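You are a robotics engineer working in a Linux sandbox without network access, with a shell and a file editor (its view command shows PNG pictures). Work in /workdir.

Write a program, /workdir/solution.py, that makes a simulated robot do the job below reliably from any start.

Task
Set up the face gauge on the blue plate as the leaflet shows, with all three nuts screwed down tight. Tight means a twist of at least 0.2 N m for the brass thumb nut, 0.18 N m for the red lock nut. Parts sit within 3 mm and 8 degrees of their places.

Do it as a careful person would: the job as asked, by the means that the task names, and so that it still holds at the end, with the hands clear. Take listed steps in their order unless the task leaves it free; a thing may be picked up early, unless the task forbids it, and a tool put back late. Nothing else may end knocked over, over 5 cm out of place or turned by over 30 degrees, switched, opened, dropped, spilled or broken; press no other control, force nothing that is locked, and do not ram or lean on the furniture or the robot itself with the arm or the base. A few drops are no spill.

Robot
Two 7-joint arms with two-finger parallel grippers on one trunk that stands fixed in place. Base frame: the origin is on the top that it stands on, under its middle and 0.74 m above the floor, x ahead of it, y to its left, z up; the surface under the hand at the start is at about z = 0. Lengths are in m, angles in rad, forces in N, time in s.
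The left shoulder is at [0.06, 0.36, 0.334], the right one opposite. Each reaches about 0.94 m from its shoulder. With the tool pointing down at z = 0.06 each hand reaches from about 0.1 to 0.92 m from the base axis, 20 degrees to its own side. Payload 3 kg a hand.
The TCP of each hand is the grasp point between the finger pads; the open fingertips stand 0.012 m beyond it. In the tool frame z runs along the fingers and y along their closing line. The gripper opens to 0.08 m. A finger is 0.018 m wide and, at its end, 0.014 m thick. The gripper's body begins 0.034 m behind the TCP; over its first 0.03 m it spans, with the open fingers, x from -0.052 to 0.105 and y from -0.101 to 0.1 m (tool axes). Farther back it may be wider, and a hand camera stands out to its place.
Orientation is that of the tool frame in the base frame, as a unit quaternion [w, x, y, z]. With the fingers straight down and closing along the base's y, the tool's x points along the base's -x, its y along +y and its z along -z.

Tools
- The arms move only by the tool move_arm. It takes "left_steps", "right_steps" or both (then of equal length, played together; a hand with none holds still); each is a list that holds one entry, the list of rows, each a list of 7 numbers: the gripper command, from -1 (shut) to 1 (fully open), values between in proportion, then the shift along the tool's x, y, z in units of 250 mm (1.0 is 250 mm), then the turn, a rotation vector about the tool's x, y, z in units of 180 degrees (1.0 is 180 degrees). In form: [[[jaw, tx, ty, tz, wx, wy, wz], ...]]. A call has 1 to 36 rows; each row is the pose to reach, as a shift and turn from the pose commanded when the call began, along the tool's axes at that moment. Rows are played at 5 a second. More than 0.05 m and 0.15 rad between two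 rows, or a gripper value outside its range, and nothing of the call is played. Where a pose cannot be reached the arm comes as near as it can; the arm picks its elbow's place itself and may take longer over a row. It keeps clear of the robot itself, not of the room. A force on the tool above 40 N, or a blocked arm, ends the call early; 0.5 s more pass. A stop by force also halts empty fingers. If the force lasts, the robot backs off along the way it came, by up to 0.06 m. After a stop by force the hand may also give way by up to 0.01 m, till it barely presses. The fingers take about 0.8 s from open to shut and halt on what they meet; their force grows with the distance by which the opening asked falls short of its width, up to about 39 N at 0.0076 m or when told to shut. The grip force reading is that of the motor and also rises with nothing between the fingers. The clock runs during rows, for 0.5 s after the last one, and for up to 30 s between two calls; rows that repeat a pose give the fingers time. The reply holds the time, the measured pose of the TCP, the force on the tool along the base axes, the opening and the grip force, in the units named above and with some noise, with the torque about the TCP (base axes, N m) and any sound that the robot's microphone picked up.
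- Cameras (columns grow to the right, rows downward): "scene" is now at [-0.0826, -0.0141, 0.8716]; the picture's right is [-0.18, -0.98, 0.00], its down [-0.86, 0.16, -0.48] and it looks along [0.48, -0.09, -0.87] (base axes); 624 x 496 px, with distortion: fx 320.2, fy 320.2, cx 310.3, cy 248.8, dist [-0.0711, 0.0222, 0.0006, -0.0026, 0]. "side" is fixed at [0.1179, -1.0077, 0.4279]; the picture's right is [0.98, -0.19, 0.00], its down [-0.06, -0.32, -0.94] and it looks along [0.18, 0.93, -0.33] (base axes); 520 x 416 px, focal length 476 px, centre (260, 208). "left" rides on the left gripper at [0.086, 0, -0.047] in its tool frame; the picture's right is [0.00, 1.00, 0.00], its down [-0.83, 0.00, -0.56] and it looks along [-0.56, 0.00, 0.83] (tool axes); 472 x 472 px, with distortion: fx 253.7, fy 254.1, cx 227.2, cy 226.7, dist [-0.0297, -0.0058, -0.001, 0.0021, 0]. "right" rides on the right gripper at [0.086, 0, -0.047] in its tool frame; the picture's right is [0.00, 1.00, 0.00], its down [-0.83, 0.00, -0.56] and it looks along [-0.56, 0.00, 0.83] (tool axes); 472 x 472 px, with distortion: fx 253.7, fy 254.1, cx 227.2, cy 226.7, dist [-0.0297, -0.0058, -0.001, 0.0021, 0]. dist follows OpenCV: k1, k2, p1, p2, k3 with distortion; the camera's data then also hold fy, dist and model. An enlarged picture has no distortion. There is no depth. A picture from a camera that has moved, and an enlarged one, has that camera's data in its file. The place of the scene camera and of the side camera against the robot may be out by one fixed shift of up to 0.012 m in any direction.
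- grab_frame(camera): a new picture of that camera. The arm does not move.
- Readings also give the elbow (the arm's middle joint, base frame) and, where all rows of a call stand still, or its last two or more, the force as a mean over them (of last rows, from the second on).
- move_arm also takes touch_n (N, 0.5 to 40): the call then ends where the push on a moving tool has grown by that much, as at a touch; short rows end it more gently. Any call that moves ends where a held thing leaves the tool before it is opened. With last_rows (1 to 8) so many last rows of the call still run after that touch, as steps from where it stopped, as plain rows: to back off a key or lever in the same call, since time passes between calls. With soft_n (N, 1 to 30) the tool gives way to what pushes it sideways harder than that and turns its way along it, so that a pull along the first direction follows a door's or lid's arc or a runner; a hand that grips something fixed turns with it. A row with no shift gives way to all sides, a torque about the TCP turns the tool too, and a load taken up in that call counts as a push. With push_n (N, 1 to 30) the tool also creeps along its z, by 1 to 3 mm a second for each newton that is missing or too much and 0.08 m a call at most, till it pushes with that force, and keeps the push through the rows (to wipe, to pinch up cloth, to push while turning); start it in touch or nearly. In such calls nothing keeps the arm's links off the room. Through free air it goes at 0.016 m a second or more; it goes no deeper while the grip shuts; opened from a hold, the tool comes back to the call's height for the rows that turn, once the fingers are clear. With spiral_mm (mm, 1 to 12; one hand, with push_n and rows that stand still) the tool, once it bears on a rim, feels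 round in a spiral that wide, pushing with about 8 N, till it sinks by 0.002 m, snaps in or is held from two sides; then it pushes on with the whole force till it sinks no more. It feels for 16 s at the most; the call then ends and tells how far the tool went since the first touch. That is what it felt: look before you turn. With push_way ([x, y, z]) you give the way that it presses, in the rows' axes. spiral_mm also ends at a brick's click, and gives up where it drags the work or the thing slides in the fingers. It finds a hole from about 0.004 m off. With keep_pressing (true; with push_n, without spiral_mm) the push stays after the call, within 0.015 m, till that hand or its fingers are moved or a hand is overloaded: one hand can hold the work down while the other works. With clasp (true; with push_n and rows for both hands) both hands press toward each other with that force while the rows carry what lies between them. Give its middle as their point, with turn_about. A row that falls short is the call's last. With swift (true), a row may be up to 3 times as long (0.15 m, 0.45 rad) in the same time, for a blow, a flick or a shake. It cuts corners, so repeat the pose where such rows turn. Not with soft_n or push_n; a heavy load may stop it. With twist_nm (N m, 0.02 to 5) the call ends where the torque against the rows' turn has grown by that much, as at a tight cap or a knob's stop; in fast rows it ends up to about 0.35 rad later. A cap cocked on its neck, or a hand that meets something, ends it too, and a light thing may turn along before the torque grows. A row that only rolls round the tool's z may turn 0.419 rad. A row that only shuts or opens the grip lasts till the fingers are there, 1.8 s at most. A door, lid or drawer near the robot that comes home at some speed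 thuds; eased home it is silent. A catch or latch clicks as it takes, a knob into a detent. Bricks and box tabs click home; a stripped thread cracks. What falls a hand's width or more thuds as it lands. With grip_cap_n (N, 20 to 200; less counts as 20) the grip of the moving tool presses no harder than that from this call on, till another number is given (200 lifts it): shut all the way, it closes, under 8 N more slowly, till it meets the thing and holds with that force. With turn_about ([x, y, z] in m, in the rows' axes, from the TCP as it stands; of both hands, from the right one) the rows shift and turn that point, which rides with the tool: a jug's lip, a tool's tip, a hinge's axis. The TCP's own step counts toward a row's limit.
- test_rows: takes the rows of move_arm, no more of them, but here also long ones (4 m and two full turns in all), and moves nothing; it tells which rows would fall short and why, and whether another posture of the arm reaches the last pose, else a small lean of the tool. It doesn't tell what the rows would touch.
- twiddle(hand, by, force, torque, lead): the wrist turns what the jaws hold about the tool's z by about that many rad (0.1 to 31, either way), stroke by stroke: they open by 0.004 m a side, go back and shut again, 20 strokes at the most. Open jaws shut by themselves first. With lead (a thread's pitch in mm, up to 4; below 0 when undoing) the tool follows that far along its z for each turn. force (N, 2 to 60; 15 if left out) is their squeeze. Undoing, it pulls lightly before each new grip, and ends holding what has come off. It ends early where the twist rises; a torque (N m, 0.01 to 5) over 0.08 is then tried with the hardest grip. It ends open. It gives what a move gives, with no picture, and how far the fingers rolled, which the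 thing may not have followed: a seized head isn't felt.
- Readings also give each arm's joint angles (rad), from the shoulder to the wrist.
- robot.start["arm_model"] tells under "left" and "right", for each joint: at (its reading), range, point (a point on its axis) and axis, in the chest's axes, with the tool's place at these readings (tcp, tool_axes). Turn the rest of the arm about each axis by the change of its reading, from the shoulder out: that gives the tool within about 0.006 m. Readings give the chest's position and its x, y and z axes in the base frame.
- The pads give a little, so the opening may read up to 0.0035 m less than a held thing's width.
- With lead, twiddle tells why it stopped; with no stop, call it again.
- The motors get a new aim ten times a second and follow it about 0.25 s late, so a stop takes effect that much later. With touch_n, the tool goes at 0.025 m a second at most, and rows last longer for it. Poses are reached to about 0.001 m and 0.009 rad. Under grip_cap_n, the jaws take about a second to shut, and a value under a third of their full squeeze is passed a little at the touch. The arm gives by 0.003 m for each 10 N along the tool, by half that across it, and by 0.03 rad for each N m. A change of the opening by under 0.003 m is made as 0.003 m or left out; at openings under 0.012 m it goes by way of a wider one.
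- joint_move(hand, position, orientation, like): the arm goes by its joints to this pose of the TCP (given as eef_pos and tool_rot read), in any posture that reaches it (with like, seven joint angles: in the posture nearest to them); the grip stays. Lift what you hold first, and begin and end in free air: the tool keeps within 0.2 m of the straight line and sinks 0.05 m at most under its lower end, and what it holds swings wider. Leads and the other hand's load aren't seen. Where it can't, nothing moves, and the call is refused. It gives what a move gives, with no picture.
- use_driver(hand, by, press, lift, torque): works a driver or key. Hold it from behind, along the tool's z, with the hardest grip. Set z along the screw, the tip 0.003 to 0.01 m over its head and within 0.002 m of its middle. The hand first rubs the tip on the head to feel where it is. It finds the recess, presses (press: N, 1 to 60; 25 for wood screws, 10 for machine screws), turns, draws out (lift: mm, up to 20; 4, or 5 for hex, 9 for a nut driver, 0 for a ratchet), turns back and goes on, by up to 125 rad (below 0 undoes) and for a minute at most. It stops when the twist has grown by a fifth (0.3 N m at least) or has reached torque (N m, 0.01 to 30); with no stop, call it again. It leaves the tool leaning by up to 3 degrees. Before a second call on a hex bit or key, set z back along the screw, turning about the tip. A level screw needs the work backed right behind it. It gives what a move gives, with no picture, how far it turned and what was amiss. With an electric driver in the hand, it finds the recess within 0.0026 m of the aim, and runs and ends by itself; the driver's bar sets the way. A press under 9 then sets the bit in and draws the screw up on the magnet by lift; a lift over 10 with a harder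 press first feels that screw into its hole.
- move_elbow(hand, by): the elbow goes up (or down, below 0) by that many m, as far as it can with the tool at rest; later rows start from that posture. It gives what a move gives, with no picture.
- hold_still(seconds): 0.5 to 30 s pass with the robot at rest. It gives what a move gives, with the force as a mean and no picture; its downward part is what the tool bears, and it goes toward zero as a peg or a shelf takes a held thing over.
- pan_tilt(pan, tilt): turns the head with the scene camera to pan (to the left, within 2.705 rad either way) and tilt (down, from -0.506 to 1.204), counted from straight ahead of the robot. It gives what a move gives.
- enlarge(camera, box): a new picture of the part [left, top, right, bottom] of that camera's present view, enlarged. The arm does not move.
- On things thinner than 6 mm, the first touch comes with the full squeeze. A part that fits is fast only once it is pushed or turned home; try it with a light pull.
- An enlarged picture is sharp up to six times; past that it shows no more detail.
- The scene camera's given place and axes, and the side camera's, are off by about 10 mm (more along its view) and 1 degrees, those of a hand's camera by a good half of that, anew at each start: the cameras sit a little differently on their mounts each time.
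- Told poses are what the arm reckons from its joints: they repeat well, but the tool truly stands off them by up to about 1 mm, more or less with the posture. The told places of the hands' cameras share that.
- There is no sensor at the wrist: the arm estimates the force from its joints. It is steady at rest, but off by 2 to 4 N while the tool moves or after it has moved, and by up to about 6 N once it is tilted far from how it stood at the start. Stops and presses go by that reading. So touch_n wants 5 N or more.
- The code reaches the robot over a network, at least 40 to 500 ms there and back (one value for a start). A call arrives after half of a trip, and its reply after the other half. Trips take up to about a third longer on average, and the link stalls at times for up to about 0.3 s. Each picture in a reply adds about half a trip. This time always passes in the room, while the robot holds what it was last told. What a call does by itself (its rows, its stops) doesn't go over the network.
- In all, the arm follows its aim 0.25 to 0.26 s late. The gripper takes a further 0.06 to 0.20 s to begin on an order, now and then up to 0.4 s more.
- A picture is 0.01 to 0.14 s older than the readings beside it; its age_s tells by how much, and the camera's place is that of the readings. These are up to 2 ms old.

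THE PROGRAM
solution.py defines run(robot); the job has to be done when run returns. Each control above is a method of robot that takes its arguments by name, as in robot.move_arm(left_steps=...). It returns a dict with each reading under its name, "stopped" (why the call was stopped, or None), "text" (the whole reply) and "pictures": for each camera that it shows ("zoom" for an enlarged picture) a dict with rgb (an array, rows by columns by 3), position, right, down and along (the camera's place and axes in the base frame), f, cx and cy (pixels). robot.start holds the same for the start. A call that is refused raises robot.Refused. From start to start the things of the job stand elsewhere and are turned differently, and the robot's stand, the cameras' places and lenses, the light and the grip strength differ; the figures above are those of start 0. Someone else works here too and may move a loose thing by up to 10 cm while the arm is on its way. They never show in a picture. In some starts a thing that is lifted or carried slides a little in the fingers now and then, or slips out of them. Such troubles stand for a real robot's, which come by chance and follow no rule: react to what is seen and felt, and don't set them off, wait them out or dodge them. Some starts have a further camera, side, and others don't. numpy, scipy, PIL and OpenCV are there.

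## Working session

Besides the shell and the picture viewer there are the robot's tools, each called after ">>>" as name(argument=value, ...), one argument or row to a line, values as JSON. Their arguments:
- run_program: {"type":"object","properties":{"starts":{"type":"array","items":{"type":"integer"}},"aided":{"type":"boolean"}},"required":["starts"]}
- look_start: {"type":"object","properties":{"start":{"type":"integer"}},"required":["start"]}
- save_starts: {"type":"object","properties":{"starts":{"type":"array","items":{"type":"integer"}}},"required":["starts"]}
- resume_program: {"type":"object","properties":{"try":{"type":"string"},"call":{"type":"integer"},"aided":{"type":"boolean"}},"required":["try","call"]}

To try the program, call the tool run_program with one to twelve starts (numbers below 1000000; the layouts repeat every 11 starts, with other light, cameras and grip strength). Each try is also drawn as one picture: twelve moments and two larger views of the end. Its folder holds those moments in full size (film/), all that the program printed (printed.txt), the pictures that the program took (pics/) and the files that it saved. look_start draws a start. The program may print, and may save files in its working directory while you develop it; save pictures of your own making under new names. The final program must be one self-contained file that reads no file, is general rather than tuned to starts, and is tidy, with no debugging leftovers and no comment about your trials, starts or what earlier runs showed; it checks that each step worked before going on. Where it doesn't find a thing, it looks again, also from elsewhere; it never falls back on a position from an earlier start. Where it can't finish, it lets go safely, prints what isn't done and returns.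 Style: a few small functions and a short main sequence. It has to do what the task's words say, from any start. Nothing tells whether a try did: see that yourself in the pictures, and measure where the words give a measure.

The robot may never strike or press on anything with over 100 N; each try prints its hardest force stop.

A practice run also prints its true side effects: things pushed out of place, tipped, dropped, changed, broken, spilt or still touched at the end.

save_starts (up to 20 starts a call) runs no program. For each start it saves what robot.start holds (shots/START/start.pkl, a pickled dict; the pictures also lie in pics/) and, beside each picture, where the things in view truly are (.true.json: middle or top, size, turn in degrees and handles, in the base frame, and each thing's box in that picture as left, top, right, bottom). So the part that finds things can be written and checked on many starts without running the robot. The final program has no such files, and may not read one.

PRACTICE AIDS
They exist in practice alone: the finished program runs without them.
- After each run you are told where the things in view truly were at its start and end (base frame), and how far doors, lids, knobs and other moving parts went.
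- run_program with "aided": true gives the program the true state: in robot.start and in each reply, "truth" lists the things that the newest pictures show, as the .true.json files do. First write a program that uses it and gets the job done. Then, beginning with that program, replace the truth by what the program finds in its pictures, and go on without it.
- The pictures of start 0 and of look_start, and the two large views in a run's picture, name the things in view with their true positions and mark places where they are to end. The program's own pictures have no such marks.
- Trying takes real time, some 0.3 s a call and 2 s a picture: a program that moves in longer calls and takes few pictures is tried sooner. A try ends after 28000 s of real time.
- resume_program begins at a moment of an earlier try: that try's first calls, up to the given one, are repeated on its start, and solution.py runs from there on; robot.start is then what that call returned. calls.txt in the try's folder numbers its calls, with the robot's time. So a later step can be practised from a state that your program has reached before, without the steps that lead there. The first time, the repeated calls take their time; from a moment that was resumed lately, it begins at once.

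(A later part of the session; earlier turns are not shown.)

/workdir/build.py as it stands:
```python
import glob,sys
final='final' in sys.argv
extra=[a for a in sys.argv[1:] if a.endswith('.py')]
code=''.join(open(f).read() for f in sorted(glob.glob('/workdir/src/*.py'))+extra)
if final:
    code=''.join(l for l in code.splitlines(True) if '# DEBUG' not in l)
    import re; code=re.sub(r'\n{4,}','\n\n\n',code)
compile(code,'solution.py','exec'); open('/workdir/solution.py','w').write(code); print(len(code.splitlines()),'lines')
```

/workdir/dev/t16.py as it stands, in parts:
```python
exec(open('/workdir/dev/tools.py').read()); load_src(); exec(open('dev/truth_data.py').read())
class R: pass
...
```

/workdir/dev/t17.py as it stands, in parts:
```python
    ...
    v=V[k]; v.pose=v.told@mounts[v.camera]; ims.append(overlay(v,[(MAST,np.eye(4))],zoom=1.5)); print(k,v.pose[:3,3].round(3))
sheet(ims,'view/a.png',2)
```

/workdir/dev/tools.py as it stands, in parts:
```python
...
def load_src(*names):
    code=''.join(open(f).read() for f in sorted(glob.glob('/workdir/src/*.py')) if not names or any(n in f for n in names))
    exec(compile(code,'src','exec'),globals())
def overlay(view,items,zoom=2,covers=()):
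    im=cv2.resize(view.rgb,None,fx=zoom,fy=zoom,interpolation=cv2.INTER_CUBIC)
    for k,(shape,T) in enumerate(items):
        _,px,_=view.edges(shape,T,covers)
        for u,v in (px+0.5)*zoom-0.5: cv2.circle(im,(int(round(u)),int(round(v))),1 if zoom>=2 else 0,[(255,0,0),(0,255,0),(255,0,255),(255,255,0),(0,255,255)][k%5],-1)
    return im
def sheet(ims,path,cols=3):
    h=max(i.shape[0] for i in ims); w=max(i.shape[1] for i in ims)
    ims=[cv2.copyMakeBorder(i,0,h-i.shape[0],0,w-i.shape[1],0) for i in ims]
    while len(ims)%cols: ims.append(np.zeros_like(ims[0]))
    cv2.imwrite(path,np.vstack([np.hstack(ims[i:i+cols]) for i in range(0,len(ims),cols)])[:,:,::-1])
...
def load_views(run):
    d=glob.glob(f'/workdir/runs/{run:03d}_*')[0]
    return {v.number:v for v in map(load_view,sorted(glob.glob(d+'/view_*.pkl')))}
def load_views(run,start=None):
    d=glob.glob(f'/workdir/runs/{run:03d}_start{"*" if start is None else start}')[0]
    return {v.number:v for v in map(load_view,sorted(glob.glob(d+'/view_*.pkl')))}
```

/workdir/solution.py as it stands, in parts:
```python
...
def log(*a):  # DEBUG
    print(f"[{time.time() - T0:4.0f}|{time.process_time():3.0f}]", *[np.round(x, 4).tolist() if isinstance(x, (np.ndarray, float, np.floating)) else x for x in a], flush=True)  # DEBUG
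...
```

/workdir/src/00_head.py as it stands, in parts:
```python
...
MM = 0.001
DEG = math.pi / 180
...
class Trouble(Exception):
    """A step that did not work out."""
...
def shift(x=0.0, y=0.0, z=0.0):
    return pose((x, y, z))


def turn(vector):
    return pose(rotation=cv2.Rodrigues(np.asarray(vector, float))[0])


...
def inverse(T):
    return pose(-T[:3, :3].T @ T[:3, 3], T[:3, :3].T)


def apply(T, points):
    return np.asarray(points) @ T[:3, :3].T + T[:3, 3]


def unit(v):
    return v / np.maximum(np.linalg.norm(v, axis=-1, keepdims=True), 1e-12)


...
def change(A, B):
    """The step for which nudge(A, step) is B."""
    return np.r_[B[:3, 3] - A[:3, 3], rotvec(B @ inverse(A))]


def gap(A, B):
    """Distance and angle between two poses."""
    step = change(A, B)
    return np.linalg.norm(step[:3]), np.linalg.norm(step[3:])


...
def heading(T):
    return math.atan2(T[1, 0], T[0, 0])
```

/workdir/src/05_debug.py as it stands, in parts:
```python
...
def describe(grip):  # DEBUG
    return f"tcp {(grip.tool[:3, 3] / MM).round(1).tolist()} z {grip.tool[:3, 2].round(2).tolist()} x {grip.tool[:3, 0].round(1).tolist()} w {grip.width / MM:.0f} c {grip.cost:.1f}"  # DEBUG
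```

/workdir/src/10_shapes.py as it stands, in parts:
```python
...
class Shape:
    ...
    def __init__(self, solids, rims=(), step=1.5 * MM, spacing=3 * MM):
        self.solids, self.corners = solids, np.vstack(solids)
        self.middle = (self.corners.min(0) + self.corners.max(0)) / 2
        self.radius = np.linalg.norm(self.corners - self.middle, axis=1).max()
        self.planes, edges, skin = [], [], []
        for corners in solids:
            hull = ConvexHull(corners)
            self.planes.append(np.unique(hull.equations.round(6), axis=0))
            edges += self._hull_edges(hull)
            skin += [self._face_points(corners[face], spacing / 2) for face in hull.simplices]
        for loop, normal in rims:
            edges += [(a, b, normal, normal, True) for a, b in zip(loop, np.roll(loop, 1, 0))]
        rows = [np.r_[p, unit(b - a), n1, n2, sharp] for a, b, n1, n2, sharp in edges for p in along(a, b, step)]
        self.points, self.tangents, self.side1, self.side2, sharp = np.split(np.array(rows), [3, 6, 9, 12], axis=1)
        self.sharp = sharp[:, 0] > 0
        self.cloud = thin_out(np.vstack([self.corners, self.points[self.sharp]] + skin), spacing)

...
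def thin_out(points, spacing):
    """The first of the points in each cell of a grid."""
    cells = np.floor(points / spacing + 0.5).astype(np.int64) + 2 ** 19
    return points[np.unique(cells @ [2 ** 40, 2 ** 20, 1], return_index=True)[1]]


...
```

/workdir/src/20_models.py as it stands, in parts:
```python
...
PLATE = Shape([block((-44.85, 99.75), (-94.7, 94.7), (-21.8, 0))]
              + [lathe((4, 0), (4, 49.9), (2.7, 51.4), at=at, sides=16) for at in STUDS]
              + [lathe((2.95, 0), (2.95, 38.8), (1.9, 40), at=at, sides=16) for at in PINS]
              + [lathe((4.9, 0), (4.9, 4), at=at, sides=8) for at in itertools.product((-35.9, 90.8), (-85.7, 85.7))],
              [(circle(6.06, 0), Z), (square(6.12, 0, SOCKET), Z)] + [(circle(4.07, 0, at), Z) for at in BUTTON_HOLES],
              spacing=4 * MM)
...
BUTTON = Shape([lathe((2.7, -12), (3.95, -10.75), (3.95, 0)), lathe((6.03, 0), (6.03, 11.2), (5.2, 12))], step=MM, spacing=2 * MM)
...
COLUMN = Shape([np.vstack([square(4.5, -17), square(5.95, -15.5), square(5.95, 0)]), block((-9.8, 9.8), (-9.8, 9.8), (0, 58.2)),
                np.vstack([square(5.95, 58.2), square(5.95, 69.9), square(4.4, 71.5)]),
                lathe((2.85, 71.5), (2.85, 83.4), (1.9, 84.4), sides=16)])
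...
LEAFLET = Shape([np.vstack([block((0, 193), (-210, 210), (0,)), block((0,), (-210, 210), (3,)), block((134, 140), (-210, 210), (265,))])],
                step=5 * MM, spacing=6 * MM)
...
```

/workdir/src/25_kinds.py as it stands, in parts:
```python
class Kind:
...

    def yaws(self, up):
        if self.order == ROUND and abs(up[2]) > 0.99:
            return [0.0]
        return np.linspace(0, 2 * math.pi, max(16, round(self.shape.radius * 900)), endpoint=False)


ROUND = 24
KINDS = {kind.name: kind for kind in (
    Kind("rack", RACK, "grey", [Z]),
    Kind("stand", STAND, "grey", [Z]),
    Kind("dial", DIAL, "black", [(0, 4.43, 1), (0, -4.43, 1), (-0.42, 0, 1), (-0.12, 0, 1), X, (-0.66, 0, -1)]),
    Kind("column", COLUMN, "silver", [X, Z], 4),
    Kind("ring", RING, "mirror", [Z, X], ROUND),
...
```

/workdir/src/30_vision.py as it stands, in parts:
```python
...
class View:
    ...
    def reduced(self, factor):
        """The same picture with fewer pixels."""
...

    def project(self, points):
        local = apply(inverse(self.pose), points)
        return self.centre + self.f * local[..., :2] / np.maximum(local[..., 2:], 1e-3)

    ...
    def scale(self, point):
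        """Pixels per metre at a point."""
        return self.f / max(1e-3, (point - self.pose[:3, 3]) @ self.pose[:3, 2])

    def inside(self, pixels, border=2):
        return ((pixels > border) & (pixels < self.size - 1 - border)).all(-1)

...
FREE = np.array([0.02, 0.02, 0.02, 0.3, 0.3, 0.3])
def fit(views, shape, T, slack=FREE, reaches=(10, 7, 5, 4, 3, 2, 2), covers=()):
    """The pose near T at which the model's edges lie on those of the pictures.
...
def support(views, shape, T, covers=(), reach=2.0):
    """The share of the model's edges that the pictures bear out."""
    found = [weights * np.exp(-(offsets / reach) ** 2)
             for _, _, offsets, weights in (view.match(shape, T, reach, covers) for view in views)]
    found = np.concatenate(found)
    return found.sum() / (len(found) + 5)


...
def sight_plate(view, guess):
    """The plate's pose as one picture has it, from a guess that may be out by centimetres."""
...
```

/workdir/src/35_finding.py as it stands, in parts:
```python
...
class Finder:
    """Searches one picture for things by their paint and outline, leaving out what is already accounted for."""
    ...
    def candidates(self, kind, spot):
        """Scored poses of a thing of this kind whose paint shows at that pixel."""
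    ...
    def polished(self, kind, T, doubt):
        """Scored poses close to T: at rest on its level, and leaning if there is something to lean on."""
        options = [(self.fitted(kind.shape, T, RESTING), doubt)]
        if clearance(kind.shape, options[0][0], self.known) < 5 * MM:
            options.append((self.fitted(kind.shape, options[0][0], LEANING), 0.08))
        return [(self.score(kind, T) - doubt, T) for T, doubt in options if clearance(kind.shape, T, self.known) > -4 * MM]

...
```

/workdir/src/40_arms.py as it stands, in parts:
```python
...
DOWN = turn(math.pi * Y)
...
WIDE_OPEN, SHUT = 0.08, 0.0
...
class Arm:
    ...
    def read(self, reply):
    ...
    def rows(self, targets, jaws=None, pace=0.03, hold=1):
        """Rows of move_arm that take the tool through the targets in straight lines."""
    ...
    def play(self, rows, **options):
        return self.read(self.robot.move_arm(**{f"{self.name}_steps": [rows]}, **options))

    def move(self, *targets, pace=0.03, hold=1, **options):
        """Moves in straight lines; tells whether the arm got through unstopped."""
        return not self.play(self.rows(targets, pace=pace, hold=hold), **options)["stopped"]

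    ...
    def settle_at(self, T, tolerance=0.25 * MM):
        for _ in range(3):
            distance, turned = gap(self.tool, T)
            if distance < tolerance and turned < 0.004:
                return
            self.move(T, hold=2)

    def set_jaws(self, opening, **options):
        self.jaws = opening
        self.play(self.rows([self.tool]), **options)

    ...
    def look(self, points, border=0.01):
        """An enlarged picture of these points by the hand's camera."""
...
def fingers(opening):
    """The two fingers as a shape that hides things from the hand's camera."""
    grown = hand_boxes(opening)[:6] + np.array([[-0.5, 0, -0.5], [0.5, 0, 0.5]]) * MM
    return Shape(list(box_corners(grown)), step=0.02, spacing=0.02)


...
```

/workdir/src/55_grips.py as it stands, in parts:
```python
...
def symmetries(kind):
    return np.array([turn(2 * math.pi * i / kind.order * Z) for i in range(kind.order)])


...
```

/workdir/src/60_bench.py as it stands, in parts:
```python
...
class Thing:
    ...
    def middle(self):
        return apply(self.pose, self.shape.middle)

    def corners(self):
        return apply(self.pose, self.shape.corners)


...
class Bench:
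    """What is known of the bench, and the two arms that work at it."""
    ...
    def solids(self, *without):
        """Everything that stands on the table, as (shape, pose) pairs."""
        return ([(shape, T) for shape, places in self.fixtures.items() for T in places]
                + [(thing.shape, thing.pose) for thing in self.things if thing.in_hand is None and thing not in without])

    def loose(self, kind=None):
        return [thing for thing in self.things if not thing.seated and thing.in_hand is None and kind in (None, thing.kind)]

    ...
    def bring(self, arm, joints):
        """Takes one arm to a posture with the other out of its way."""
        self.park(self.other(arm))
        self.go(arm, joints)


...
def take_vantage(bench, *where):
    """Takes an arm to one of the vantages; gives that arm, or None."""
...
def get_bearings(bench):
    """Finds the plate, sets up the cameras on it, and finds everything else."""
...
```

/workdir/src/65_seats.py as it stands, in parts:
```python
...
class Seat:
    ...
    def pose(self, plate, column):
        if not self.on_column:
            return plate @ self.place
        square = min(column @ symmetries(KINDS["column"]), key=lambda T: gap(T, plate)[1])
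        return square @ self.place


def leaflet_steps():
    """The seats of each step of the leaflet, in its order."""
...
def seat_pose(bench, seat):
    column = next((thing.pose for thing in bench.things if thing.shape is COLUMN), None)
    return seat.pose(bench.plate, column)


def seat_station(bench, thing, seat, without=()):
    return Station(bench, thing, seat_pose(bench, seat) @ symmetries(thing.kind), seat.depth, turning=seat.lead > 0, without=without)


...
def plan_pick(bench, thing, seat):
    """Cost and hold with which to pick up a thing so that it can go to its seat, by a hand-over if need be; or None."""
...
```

```bash
cd /workdir && python - <<'EOF'
p='/workdir/src/10_shapes.py'; s=open(p).read()
s=s.replace("self.cloud = thin_out(np.vstack([self.corners, self.points[self.sharp]] + skin), spacing)",
"self.cloud = np.vstack([thin_out(self.corners, spacing / 3), thin_out(np.vstack([self.points[self.sharp]] + skin), spacing)])")
s=s.replace('''    """The first of the points in each cell of a grid."""
    cells = np.floor''','''    """The highest of the points in each cell of a grid."""
    points = points[np.argsort(-points[:, 2], kind="stable")]
    cells = np.floor''')
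open(p,'w').write(s)
p='/workdir/src/30_vision.py'; s=open(p).read()
s=s.replace('''    def project(self, points):''','''    def within(self, frame):
        """The same picture, with its poses given in that frame."""
        local = copy.copy(self)
        local.pose, local.covers = inverse(frame) @ self.pose, [(shape, inverse(frame) @ T) for shape, T in self.covers]
        return local

    def project(self, points):''')
open(p,'w').write(s)
EOF
cat > src/70_handling.py <<'EOF'


# ---------------------------------------------------------------- close looks

def inspect(bench, arm, thing):
    """Sets right the poses of a loose thing and its neighbours from a close look; tells whether the thing is there."""
    view = arm.look(thing.corners(), border=0.025)
    for other in bench.loose():
        if other is not thing and view.inside(view.project(other.corners())).mean() > 0.3:
            finder = Finder(view, bench.solids(other))
            score, T = max(finder.polished(other.kind, other.pose, 0), key=lambda option: option[0], default=(0, None))
            if score > 0.5 and gap(T, other.pose)[0] < 5 * MM:
                other.pose = T
    finder = Finder(view, bench.solids(thing))
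    options = finder.polished(thing.kind, thing.pose, 0)
    if not (thing.shape is COLUMN and options and options[0][0] > 0.5):
        options += finder.candidates(thing.kind, finder.view.project(thing.kind.spot(thing.pose)))
    score, T = max(options, key=lambda option: option[0], default=(0, None))
    log("inspect", view.number, thing.kind.name, [round(float(s), 2) for s, _ in options], None if T is None else (apply(T, thing.shape.middle) - thing.middle()) / MM, None if T is None else T[2, :3].round(2))  # DEBUG
    if score > 0.4:
        thing.pose = thing.kind.nearest(T, thing.pose)
    return score > 0.4


IN_FINGERS = np.array([2 * MM, 0.2 * MM, 2 * MM, 0.01, 0.1, 0.01])


def measure_load(bench, arm):
    """Finds how the held part really sits between the fingers."""
    thing = arm.load
    view = arm.look(apply(arm.tool @ thing.in_hand, thing.shape.corners), border=0.008).within(arm.tool)
    view = view.reduced(9000 / view.scale(np.zeros(3)))
    starts = [np.eye(4)] + [shift(x * MM, 0, z * MM) @ turn(pitch * Y)
                            for x, z, pitch in itertools.product((0, -3, 3), (0, 3, 6, 9), (0, -0.25, 0.25))]
    options = []
    for start in starts:
        T = fit([view], thing.shape, start @ thing.in_hand, IN_FINGERS, (14, 10, 7, 5, 4, 3, 2))
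        options.append((support([view], thing.shape, T), T))
        if options[0][0] > 0.55:
            break
    score, T = max(options, key=lambda option: option[0])
    log("in hand", view.number, thing.kind.name, score, len(options), (change(thing.in_hand, T) / [MM, MM, MM, DEG, DEG, DEG]).round(2))  # DEBUG
    if score > 0.3:
        thing.in_hand = thing.kind.nearest(T, thing.in_hand)


NEARLY = np.array([MM, MM, 0.5 * MM, 0.002, 0.002, 0.004])
IN_SOCKET = np.array([0.1 * MM, 0.1 * MM, 0.1 * MM, 0.01, 0.01, 0.02])


def sight_seat(bench, arm, seat):
    """The seat's pose as this arm has it from where it is now."""
    held, spot = (arm.load.shape, arm.tool @ arm.load.in_hand), seat_pose(bench, seat)[:3, 3]
    view = arm.look([spot, apply(bench.plate, PLATE.middle * [1, 1, 0])], border=0.075)
    covers = [held] + [solid for solid in bench.solids() if solid[0] is not PLATE]
    plate = fit([view], PLATE, bench.plate, NEARLY, (7, 5, 4, 3, 2, 2), covers)
    log("plate", view.number, support([view], PLATE, plate, covers), (change(bench.plate, plate) / [MM, MM, MM, DEG, DEG, DEG]).round(2))  # DEBUG
    if support([view], PLATE, plate, covers) < 0.3 or gap(plate, bench.plate)[0] > 3 * MM:
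        plate = bench.plate
    if not seat.on_column:
        return seat.pose(plate, None)
    column = next(thing for thing in bench.things if thing.shape is COLUMN)
    view = arm.look(column.corners(), border=0.005)
    covers = [held] + bench.solids(column)
    T = fit([view], COLUMN, plate @ inverse(bench.plate) @ column.pose, IN_SOCKET, (10, 7, 5, 4, 3, 2, 2), covers)
    log("column", view.number, support([view], COLUMN, T, covers), (change(column.pose, T) / [MM, MM, MM, DEG, DEG, DEG]).round(2))  # DEBUG
    return seat.pose(plate, T)


# ---------------------------------------------------------------- taking and leaving

def check_load(bench, arm):
    """Makes sure that the hand still has its part."""
    if abs(arm.width - (arm.span - MM)) > 3.2 * MM:
        thing, arm.load = arm.load, None
        bench.things.remove(thing)
        bench.last_seen = arm.tool[:3, 3].copy()
        raise Trouble(f"the {thing.kind.name} is not in the fingers")


def close_on(bench, arm, thing, width):
    arm.set_jaws(SHUT)
    arm.load, arm.span, thing.in_hand = thing, width, inverse(arm.tool) @ thing.pose
    log("closed", arm.name, arm.width / MM, "of", width / MM, arm.reply[f"{arm.name}_grasp_force"], arm.force)  # DEBUG
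    check_load(bench, arm)


def close_in(arm, T):
    """Takes the open hand along its fingers to T, feeling for anything in the way."""
    if not (arm.move(T @ shift(z=-0.03), hold=2) and arm.move(T, pace=0.005, hold=2, touch_n=8)) or gap(arm.tool, T)[0] > 2 * MM:
        log("met", arm.reply["text"])  # DEBUG
        arm.move(T @ shift(z=-LOOK_BACK))
        raise Trouble("the hand met something on its way in")
    arm.settle_at(T)


def pick(bench, thing, plan):
    """Picks up a thing with the hold that plan() gives, once a close look has borne that hold out."""
    looked_from = None
    for _ in range(4):
        hold = plan()
        arm, start = hold.arm, hold.tool @ shift(z=-LOOK_BACK)
        log("hold", thing.kind.name, thing.middle(), arm.name, describe(hold.grip), hold.cost, hold.play)  # DEBUG
        arm.set_jaws(hold.grip.width + hold.play)
        if looked_from is arm and np.less(gap(arm.tool, start), (0.012, 0.2)).all():
            break
        bench.bring(arm, hold.joints)
        if not inspect(bench, arm, thing):
            bench.ghosts.append(thing.middle())
            bench.things.remove(thing)
            raise Trouble(f"the {thing.kind.name} is not where it was seen")
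        looked_from = arm
    else:
        bench.bring(arm, hold.joints)
    close_in(arm, hold.tool)
    close_on(bench, arm, thing, hold.grip.width)
    arm.move(shift(z=0.02) @ arm.tool, pace=0.007, hold=0)
    arm.move(shift(z=LIFT + 0.01) @ hold.tool)
    check_load(bench, arm)
    return arm


def let_go(arm, play, back):
    """Opens the jaws just enough and draws the hand back by that shift."""
    thing, arm.load = arm.load, None
    thing.pose, thing.in_hand = arm.tool @ thing.in_hand, None
    arm.set_jaws(arm.span + play)
    arm.move(pose(0.02 * unit(back)) @ arm.tool, pose(back) @ arm.tool, pace=0.012)
    return thing


def held_grip(arm):
    return Grip(inverse(arm.load.in_hand), arm.span, 0.0)


def lower(arm, goal, above):
    """Lowers the tool from that height over the goal until it gets there or bears on something; gives the height left."""
    arm.move(shift(z=above) @ goal)
    arm.settle_at(shift(z=above) @ goal)
    arm.move(shift(z=-0.2 * MM) @ goal, pace=0.002, hold=2, touch_n=7)
    log("lowered", arm.reply["stopped"], (change(goal, arm.tool)[:3] / MM).round(2), arm.force, arm.reply["text"].split("\n")[0][:150])  # DEBUG
    return arm.tool[2, 3] - goal[2, 3]


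def feel_in(arm, goal):
    """Feels round for the hole with the part pressed on its rim; gives the height left."""
    arm.play(arm.rows([arm.tool], hold=3), push_n=10, spiral_mm=3, push_way=(-arm.tool[2, :3]).tolist())
    log("spiral", arm.reply["stopped"], (change(goal, arm.tool)[:3] / MM).round(2), arm.force, arm.reply["text"])  # DEBUG
    return arm.tool[2, 3] - goal[2, 3]


def screw_down(bench, arm, seat, goal):
    """Runs a nut down its thread and tightens it."""
    for _ in range(6):
        arm.read(bench.robot.twiddle(hand=arm.name, by=31, force=15, torque=1.6 * seat.twist, lead=seat.lead))
        log("twiddle", arm.reply["stopped"], (change(goal, arm.tool)[:3] / MM).round(2), arm.force, arm.joints, arm.reply["text"])  # DEBUG
        if arm.reply["stopped"]:
            break


def insert(bench, arm, seat, hold):
    """Puts the held part in its seat."""
    thing = arm.load
    bench.bring(arm, hold.joints)
    arm.move(shift(z=seat.depth + 0.018) @ hold.tool)
    check_load(bench, arm)
    place = sight_seat(bench, arm, seat)
    measure_load(bench, arm)
    goal = thing.kind.nearest(place, arm.tool @ thing.in_hand) @ inverse(thing.in_hand)
    left = lower(arm, goal, seat.depth + 0.004)
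    if seat.lead:
        screw_down(bench, arm, seat, goal)
    elif left > 1.5 * MM:
        left = feel_in(arm, goal)
    let_go(arm, hold.play, (seat.depth + LIFT) * Z)
    thing.pose = thing.kind.nearest(seat_pose(bench, seat), thing.pose)
    view = arm.look(thing.corners(), border=0.015)
    covers = bench.solids(thing)
    T = fit([view], thing.shape, thing.pose, FREE / 10, covers=covers)
    log("seated", view.number, support([view], thing.shape, T, covers), (change(thing.pose, T) / [MM, MM, MM, DEG, DEG, DEG]).round(2), "t", arm.reply["t"])  # DEBUG
    thing.seated, seat.thing = True, thing
EOF
python - <<'EOF'
p='/workdir/src/25_kinds.py'; s=open(p).read()
s=s.replace('''    def yaws(self, up):''','''    def nearest(self, T, like):
        """Of the poses that are the same as T for this kind, the one that is turned most like the other."""
        R = (inverse(T) @ like)[:2, :2]
        spin, step = math.atan2(R[1, 0] - R[0, 1], R[0, 0] + R[1, 1]), 2 * math.pi / self.order
        return T @ turn((spin if self.order == ROUND else round(spin / step) * step) * Z)

    def yaws(self, up):''')
open(p,'w').write(s)
p='/workdir/src/65_seats.py'; s=open(p).read()
s=s.replace('''        if not self.on_column:
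            return plate @ self.place
        square = min(column @ symmetries(KINDS["column"]), key=lambda T: gap(T, plate)[1])
        return square @ self.place
''','''        return (KINDS["column"].nearest(column, plate) if self.on_column else plate) @ self.place
''')
open(p,'w').write(s)
EOF
cat > dev/exp1.py <<'EOF'


def count_calls(robot):
    class Counting:
        calls = 0
        def __getattr__(self, name):
            value = getattr(robot, name)
            if name in ("start", "Refused"): return value
            def call(**k):
                Counting.calls += 1
                return value(**k)
            return call
    return Counting()

def save_state(bench, steps, tag):
    state = dict(plate=bench.plate, head=bench.head_mount, mounts=[a.mount for a in bench.arms], leaflet=bench.fixtures.get(LEAFLET), jaws=[a.jaws for a in bench.arms],
                 things=[(t.kind.name, t.pose, t.seated) for t in bench.things], seats=[[bench.things.index(s.thing) if s.thing else None for s in step] for step in steps])
    pickle.dump(state, open(f"state_{bench.robot.calls}.pkl", "wb")); log("STATE", tag, bench.robot.calls)

def run(robot):
    bench = Bench(count_calls(robot)); steps = leaflet_steps()
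    get_bearings(bench); save_state(bench, steps, "bearings")
    for arm in bench.arms:
        for yaws in ((3.14, 2.8), (1.9, 2.2), (-1.6, -2, 4.3)):
            if take_vantage(bench, [arm], np.array([0.05, 0, 0.08]), 0.27, yaws, (0, -0.3, -0.6)): log("mast", arm.look(np.array([0.05, 0, 0.08]), border=0.14).number)
    for step in steps:
        for seat in step:
            thing = bench.loose(seat.kind)[0]
            if plan_pick(bench, thing, seat) is None: return print("no plan", seat.kind.name)
            arm = pick(bench, thing, lambda: plan_pick(bench, thing, seat)[1])
            insert(bench, arm, seat, seat_station(bench, thing, seat).hold(arm, held_grip(arm)))
            save_state(bench, steps, seat.kind.name)
EOF
python build.py dev/exp1.py; (OMP_NUM_THREADS=1 timeout 550 python dev/t16.py 8 > /tmp/o1 2>&1 & OMP_NUM_THREADS=1 timeout 550 python dev/t16.py 10 > /tmp/o2 2>&1; wait); cat /tmp/o1 /tmp/o2
```

```text
1711 lines
LAYOUT 8 []
  pilot [0.41, 0.05, 0.02] 11.5 s (1.7, 'l', 'tcp [-0.0, 0.0, 29.5] z [0.0, 0.0, -1.0] x [-1.0, 0.0, -0.0] w 24 c 1.2', 'pick', 0.2, 'tilt', 0)
relay None direct None
  dial [0.1, 0.05, 0.02] 29.4 s None
  red nut [0.42, -0.21, 0.01] 6.8 s (4.6, 'r', 'tcp [-0.0, 0.0, 16.5] z [0.0, 0.0, -1.0] x [-1.0, 0.0, -0.0] w 25 c 1.5', 'pick', 0.2, 'tilt', 0)
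LAYOUT 10 []
  pilot [0.22, -0.05, 0.02] 8.5 s (1.8, 'l', 'tcp [-0.0, 0.0, 29.5] z [0.0, 0.0, -1.0] x [-1.0, 0.0, -0.0] w 24 c 1.2', 'pick', 0.3, 'tilt', 0)
  dial [0.33, -0.17, 0.02] 7.3 s (7.3, 'l', 'tcp [-57.4, -4.2, 39.4] z [0.0, 0.71, -0.71] x [-0.0, -0.7, -0.7] w 16 c 2.2', 'pick', 1.9, 'tilt', 32)
  red nut [0.41, -0.2, 0.01] 7.1 s (4.1, 'l', 'tcp [-0.0, 0.0, 17.5] z [0.0, 0.0, -1.0] x [-1.0, 0.0, -0.0] w 25 c 1.7', 'pick', 0.3, 'tilt', 0)
```

>>> run_program(
  starts=[10],
  aided=true,
)

```text
start 10: the program crashed; ended at 285 s after 146 calls; force stops 0; side effects: fx button is still touched; picture: runs/010_start10/film.png
truly, at the start (base frame, m): rest button middle [0.506, 0.297, 0.012], turned -49.0 degrees; rest button middle [0.162, 0.204, 0.012], turned 112.0 degrees; rest button middle [0.484, -0.012, 0.012], turned -146.0 degrees; centring pilot middle [0.221, -0.048, 0.025], turned 146.0 degrees; green-banded ring middle [0.279, -0.166, 0.008], turned -37.0 degrees; riser sleeve middle [0.163, -0.038, 0.014], turned -172.0 degrees; strap clamp middle [0.192, 0.073, 0.006], turned 98.0 degrees; riser sleeve middle [0.369, -0.315, 0.014], turned -35.0 degrees; strap clamp middle [0.464, -0.1, 0.006], turned -26.0 degrees; square column middle [0.322, 0.22, 0.056], turned -83.0 degrees; dial gauge middle [0.328, -0.175, 0.015], turned 8.0 degrees; brass thumb nut middle [0.377, -0.457, 0.008], turned 137.0 degrees; brass thumb nut middle [0.078, -0.215, 0.008], turned -57.0 degrees; red lock nut middle [0.413, -0.196, 0.008], turned 17.0 degrees; dial stand middle [0.425, 0.19, 0.025], turned -90.0 degrees; leaflet middle [0.62, -0.082, 0.133], turned -91.0 degrees
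truly, at the end (base frame, m): rest button middle [0.314, -0.01, 0.022], turned -91.0 degrees; rest button middle [0.162, 0.203, 0.093], turned 112.0 degrees; rest button middle [0.484, -0.012, 0.012], turned -146.0 degrees; centring pilot middle [0.221, -0.048, 0.025], turned 146.0 degrees; green-banded ring middle [0.279, -0.166, 0.008], turned -37.0 degrees; riser sleeve middle [0.163, -0.038, 0.014], turned -172.0 degrees; strap clamp middle [0.192, 0.073, 0.006], turned 98.0 degrees; riser sleeve middle [0.369, -0.315, 0.014], turned -35.0 degrees; strap clamp middle [0.464, -0.1, 0.006], turned -26.0 degrees; square column middle [0.322, 0.22, 0.056], turned -83.0 degrees; dial gauge middle [0.328, -0.175, 0.015], turned 8.0 degrees; brass thumb nut middle [0.377, -0.457, 0.008], turned 137.0 degrees; brass thumb nut middle [0.078, -0.215, 0.008], turned -57.0 degrees; red lock nut middle [0.413, -0.196, 0.008], turned 17.0 degrees; pin rack middle [0.296, 0.231, 0.011], turned -83.0 degrees; dial stand middle [0.425, 0.19, 0.025], turned -90.0 degrees
Traceback (most recent call last):
  File "solution.py", line 1710, in run
    insert(bench, arm, seat, seat_station(bench, thing, seat).hold(arm, held_grip(arm)))
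    ~~~~~~^^^^^^^^^^^^^^^^^^^^^^^^^^^^^^^^^^^^^^^^^^^^^^^^^^^^^^^^^^^^^^^^^^^^^^^^^^^^^^
  File "solution.py", line 1662, in insert
    bench.bring(arm, hold.joints)
                     ^^^^^^^^^^^
AttributeError: 'NoneType' object has no attribute 'joints'
```

```bash
cd /workdir && ls runs/010_start10 | head -50 | tr '\n' ' '; cut -c1-260 runs/010_start10/log.txt
```

```text
calls.txt film film.png log.txt pics printed.txt solution.py state_130.pkl state_73.pkl view_001.pkl view_002.pkl view_003.pkl view_004.pkl view_005.pkl view_006.pkl view_007.pkl view_008.pkl view_009.pkl view_010.pkl view_011.pkl view_012.pkl view_013.pkl view_014.pkl view_015.pkl view_016.pkl view_017.pkl view_018.pkl view_019.pkl view_020.pkl view_021.pkl view_022.pkl view_023.pkl view_024.pkl view_025.pkl view_026.pkl view_027.pkl [  22|  4] plate 0.8258 [0.2693, 0.0098, 0.0188]
[  31|  6] plate 0.6622 [0.2982, -0.0105, 0.0099]
[  62|  8] mounts [[-0.5, 2.31, -10.83, -0.2, 0.21, -0.04], [-3.46, -4.54, 3.66, 0.39, -0.25, -0.46]] rms 0.4731
[  62|  8] leaflet 0.6029999852180481 [0.536, -0.07, 0.0] -1.5
[  65| 11] found rack 0.9033 [0.2957, 0.2316, 0.011] up [0.0, 0.0, 1.0]
[  65| 12] found stand 0.7755 [0.4254, 0.1903, 0.025] up [-0.0, 0.0, 1.0]
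[  75| 21] found dial 0.6164 [0.3284, -0.1744, 0.0151] up [-0.0, -0.98, 0.22]
[  76| 22] found ring 0.6072 [0.2796, -0.1643, 0.0076] up [0.0, -0.0, 1.0]
[  77| 24] found clamp 0.8546 [0.1927, 0.0726, 0.0055] up [-0.0, -0.0, 1.0]
[  78| 24] found pilot 0.7089 [0.2212, -0.0478, 0.0246] up [0.0, 0.0, 1.0]
[  79| 25] found brass nut 0.813 [0.3779, -0.4557, 0.0075] up [0.0, -0.0, 1.0]
[  79| 25] found brass nut 0.7983 [0.0786, -0.2151, 0.0075] up [0.0, 0.0, 1.0]
[  79| 25] found sleeve 0.691 [0.1633, -0.0383, 0.0137] up [0.0, 0.0, 1.0]
[  79| 25] found sleeve 0.6802 [0.37, -0.314, 0.0137] up [-0.0, 0.0, 1.0]
[  80| 26] found button 0.7152 [0.5057, 0.2979, 0.012] up [-0.0, 0.0, 1.0]
[  82| 28] found button 0.5759 [0.1621, 0.2039, 0.012] up [-0.0, 0.0, 1.0]
[  99| 30] found clamp 0.6 [-0.2367, -0.2677, 0.0055] up [0.0, 0.0, -1.0]
[ 167| 42] found red nut 0.8071 [0.4131, -0.196, 0.0075] up [0.0, 0.0, 1.0]
[ 178| 45] found button 0.6945 [0.4849, -0.0116, 0.012] up [0.0, -0.0, 1.0]
[ 178| 45] STATE bearings 73
[ 192| 46] mast 17
[ 196| 46] mast 18
[ 203| 46] mast 19
[ 218| 47] mast 20
[ 222| 47] mast 21
[ 229| 47] mast 22
[ 234| 52] hold button [0.5057, 0.2979, 0.012] left tcp [-0.0, 0.0, 13.5] z [0.0, 0.0, -1.0] x [-1.0, 0.0, -0.0] w 12 c 1.6 0.108 0.008
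[ 248| 53] inspect 23 button [0.74, 0.73, 0.42, 0.47, 0.36] [1.0657, -0.0641, -0.0037] [-0.0, 0.0, 1.0]
[ 251| 56] hold button [0.5068, 0.2978, 0.012] left tcp [-0.0, 0.0, 13.5] z [0.0, 0.0, -1.0] x [-1.0, 0.0, -0.0] w 12 c 1.6 0.0015 0.008
[ 260| 56] closed left 10.8 of 12.06 39.9 [-0.6, -1.1, 1.6]
[ 272| 57] plate 24 0.8031 [0.34, -0.52, 0.05, 0.07, -0.02, -0.04]
[ 274| 57] in hand 25 button 0.66 1 [0.06, 1.07, -0.6, 0.22, 0.11, -0.01]
[ 282| 57] lowered stopped in row 5 (left hand): the force on the tool changed by as much as was asked; the commanded pose now lies on the row's line, as far along as the tool got [-0.21, 0.62, 11.33] [-1.7, 1.0, 1.0] t: 237.9
[ 290| 57] spiral stopped in row 4 (left hand): it sank and bears again, or is held from two sides; the commanded pose is now the measured one [-0.71, 0.02, 0.33] [1.1, 0.8, 1.7] t: 244.5
left_eef_pos: [0.3148, -0.0112, 0.0354]
left_tool_rot: [0.006, 0.495, 0.869, 0.004]
left_contact_force: [1.1, 0.8, 1.7]
left_mean force: [-0.64, 1.36, 7.73]
left_wrist_torque: [-0.07, -0.01, 0.17]
left_width: 0.0108
left_grasp_force: 40.0
left_joint angles: [0.857, 0.38, 0.08, 2.531, -0.195, 0.227, 0.086]
left_elbow: [0.1819, 0.209, 0.5969]
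right_eef_pos: [0.2436, -0.7706, 0.4254]
right_tool_rot: [0.001, 0.365, 0.931, -0.001]
right_contact_force: [-1.5, 0.5, -0.3]
right_mean force: [-1.44, 0.44, -0.37]
right_wrist_torque: [-0.04, 0.04, -0.2]
right_width: 0.0799
right_grasp_force: 0.0
right_joint angles: [-1.131, -0.349, -0.016, 2.201, -0.007, 1.288, -0.396]
right_elbow: [0.046, -0.333, 0.6591]
left joints allow a turn about the tool's z of: [4.363, -2.967]
the left tool went since the first touch: [-0.0006, 0.0, 0.0]
chest position: [-0.0001, -0.0001, 0.3341]
chest axes: [[1.0, 0.0, 0.0], [0.0, 1.0, 0.0], [0.0, 0.0, 1.0]]
head pan, tilt: [-0.002, 1.148]
stopped in row 4 (left hand): it sank and bears again, or is held from two sides; the commanded pose is now the measured one
[ 296| 57] seated 26 0.7668 [0.07, -0.41, 0.83, 0.12, -0.05, -0.01] t 249.1
[ 296| 57] STATE button 130
[ 303| 64] hold button [0.1621, 0.2039, 0.012] right tcp [-0.0, 0.0, 13.5] z [0.0, 0.0, -1.0] x [-1.0, 0.0, -0.0] w 12 c 1.6 0.4142 0.008
[ 321| 64] inspect 27 button [0.69, 0.69, 0.3, 0.34] [0.3946, 0.4794, -0.0031] [0.0, 0.0, 1.0]
[ 324| 68] hold button [0.1624, 0.2044, 0.012] right tcp [-0.0, 0.0, 13.5] z [0.0, 0.0, -1.0] x [-1.0, 0.0, -0.0] w 12 c 1.6 0.1529 0.008
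[ 334| 68] closed right 10.8 of 12.06 40.1 [-0.9, -0.8, 1.8]
```

```bash
cd /workdir
cat > dev/t18.py <<'EOF'
exec(open('/workdir/dev/tools.py').read()); load_src()
V=load_views(10,10); P=shift(0.295,-0.01,0.022)
ims=[]
for k in range(2,8):
    v=V[k]; s,T=sight_plate(v,P); print(k,v.camera,round(s,2),round(v.f),(change(P,T)/[MM,MM,MM,DEG,DEG,DEG]).round(2)); ims.append(overlay(v,[(PLATE,T)],zoom=1))
top=np.hstack([cv2.resize(i,(300,300),interpolation=cv2.INTER_AREA) for i in ims[:3]]); mid=np.hstack([cv2.resize(i,(300,300),interpolation=cv2.INTER_AREA) for i in ims[3:]])
m=V[1].rgb; m=cv2.resize(m,(900,int(900*m.shape[0]/m.shape[1])),interpolation=cv2.INTER_AREA)
cv2.imwrite('view/a.png',np.vstack([m,top,mid])[:,:,::-1])
EOF
python dev/t18.py
```

```text
2 left 0.83 393 [  4.1   -0.23 -11.02  -0.21   0.27  -0.18]
3 left 0.78 504 [ -1.9   -0.78 -11.38  -0.27   0.2   -0.  ]
4 left 0.79 474 [ -0.47  -0.57 -11.32   0.62  -0.22  -0.08]
5 right 0.82 476 [ 1.95  6.25  6.49  0.65 -0.28 -0.13]
6 right 0.78 502 [ 5.68  6.06  3.2   0.47 -0.46 -0.35]
7 right 0.8 474 [-5.39  1.46  5.74  0.14  0.39 -0.19]
```

View /workdir/view/a.png

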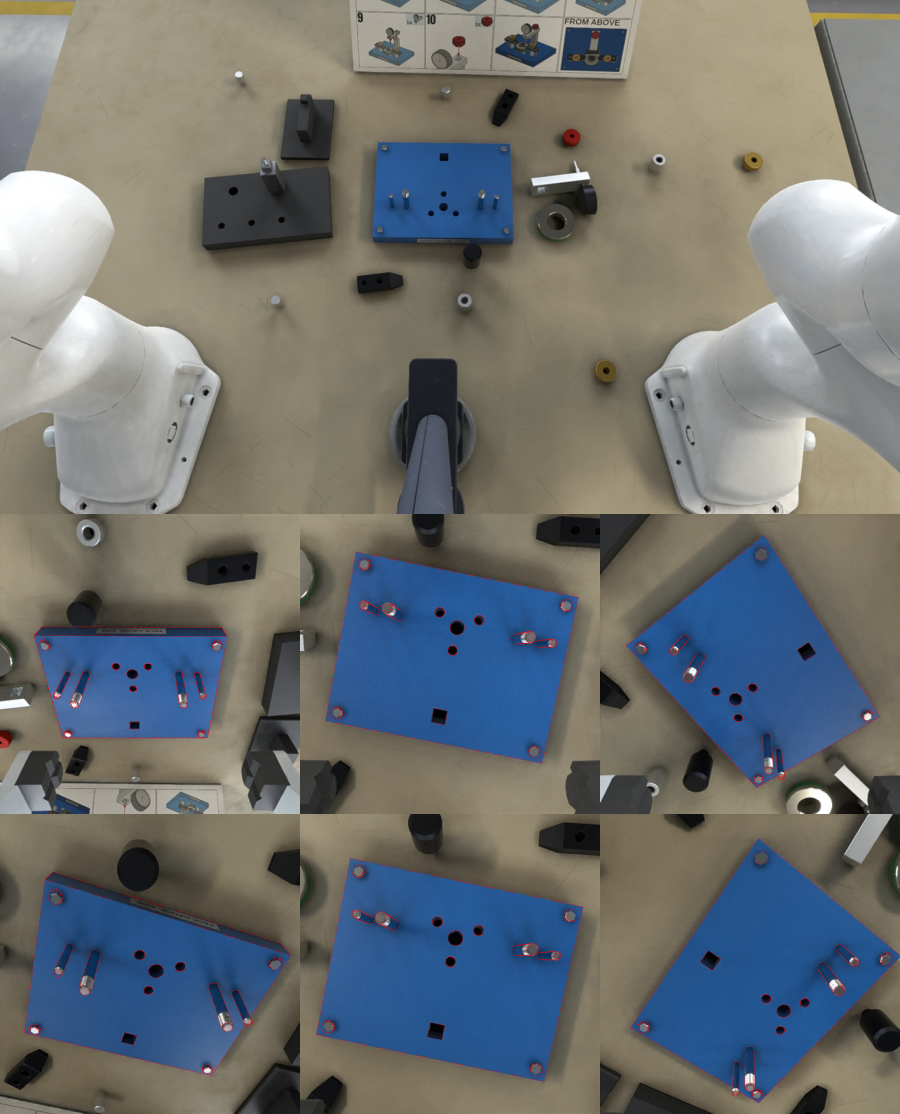

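```bash
cd /workdir && cat > dev/t19.py <<'EOF'
exec(open('/workdir/dev/tools.py').read()); load_src()
V=load_views(10,10); S=pickle.load(open('runs/010_start10/state_73.pkl','rb')); P=S['plate']
print(P[:3,3], heading(P)/DEG, S['leaflet'][:3,3], heading(S['leaflet'])/DEG)
v=V[25]; l=v.within(v.tool); l.covers=[(fingers(0.0108),np.eye(4))]
T0=inverse(shift(0,0,0.0135)@DOWN); T=fit([l],BUTTON,T0,IN_FINGERS,(14,10,7,5,4,3,2)); print(T[:3,3]/MM, l.scale(np.zeros(3)))
a=overlay(l,[(BUTTON,T)],zoom=1.4)
w=V[24]; Q=fit([w],PLATE,P,NEARLY,(7,5,4,3,2,2)); b=overlay(w,[(PLATE,Q),(BUTTON,w.tool@T)],zoom=1.4)
sheet([a,b],'view/a.png',2)
EOF
python dev/t19.py
```

```text
Traceback (most recent call last):
  File "/workdir/dev/t19.py", line 3, in <module>
    print(P[:3,3], heading(P)/DEG, S['leaflet'][:3,3], heading(S['leaflet'])/DEG)
                                   ~~~~~~~~~~~~^^^^^^
TypeError: list indices must be integers or slices, not tuple
```

View /workdir/view/a.png

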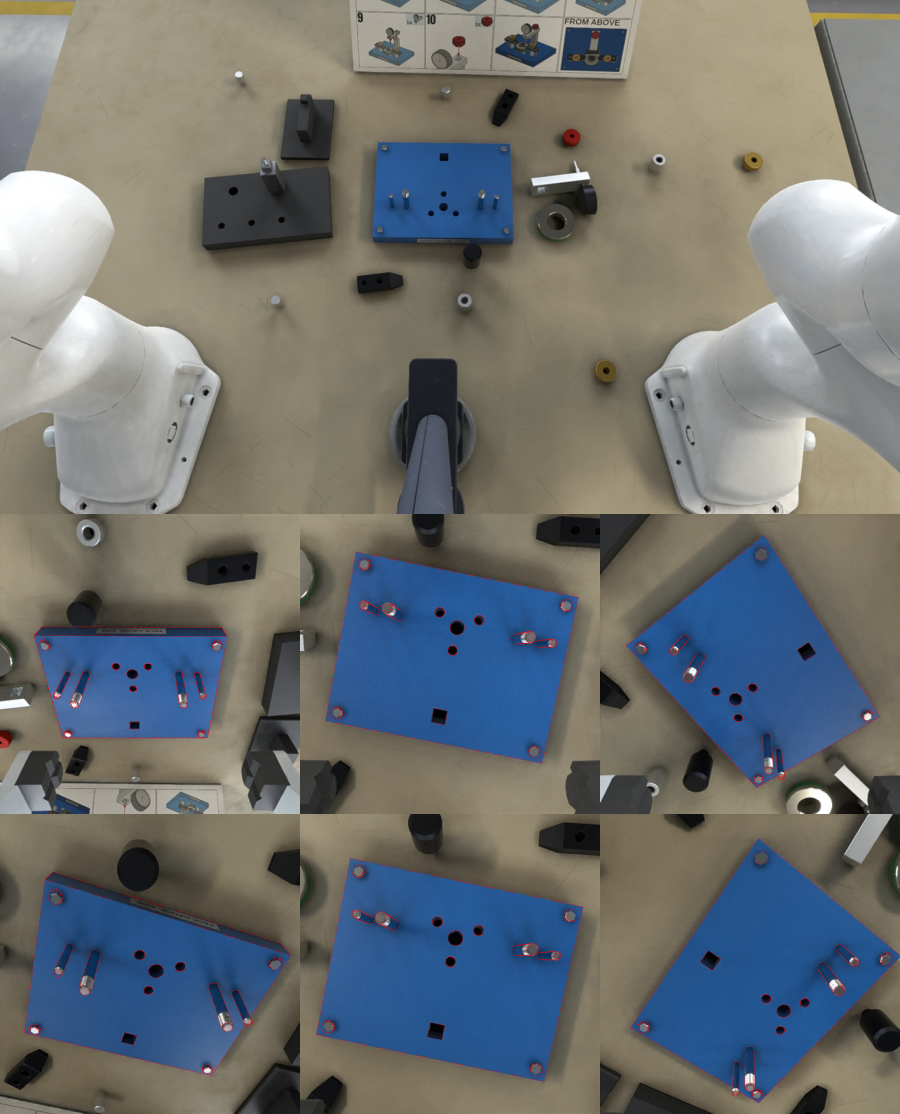

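```bash
cd /workdir && sed -i "s/S\['leaflet'\]/S['leaflet'][0]/g" dev/t19.py && python dev/t19.py
```

```text
[ 0.2955274  -0.00972502  0.02169941] 0.12781442532984402 [ 5.35264381e-01 -7.16851097e-02 -1.40125267e-06] -0.9249639338337432
[ 0.81249989  0.38091439 13.43950237] 12787.619016059101
```

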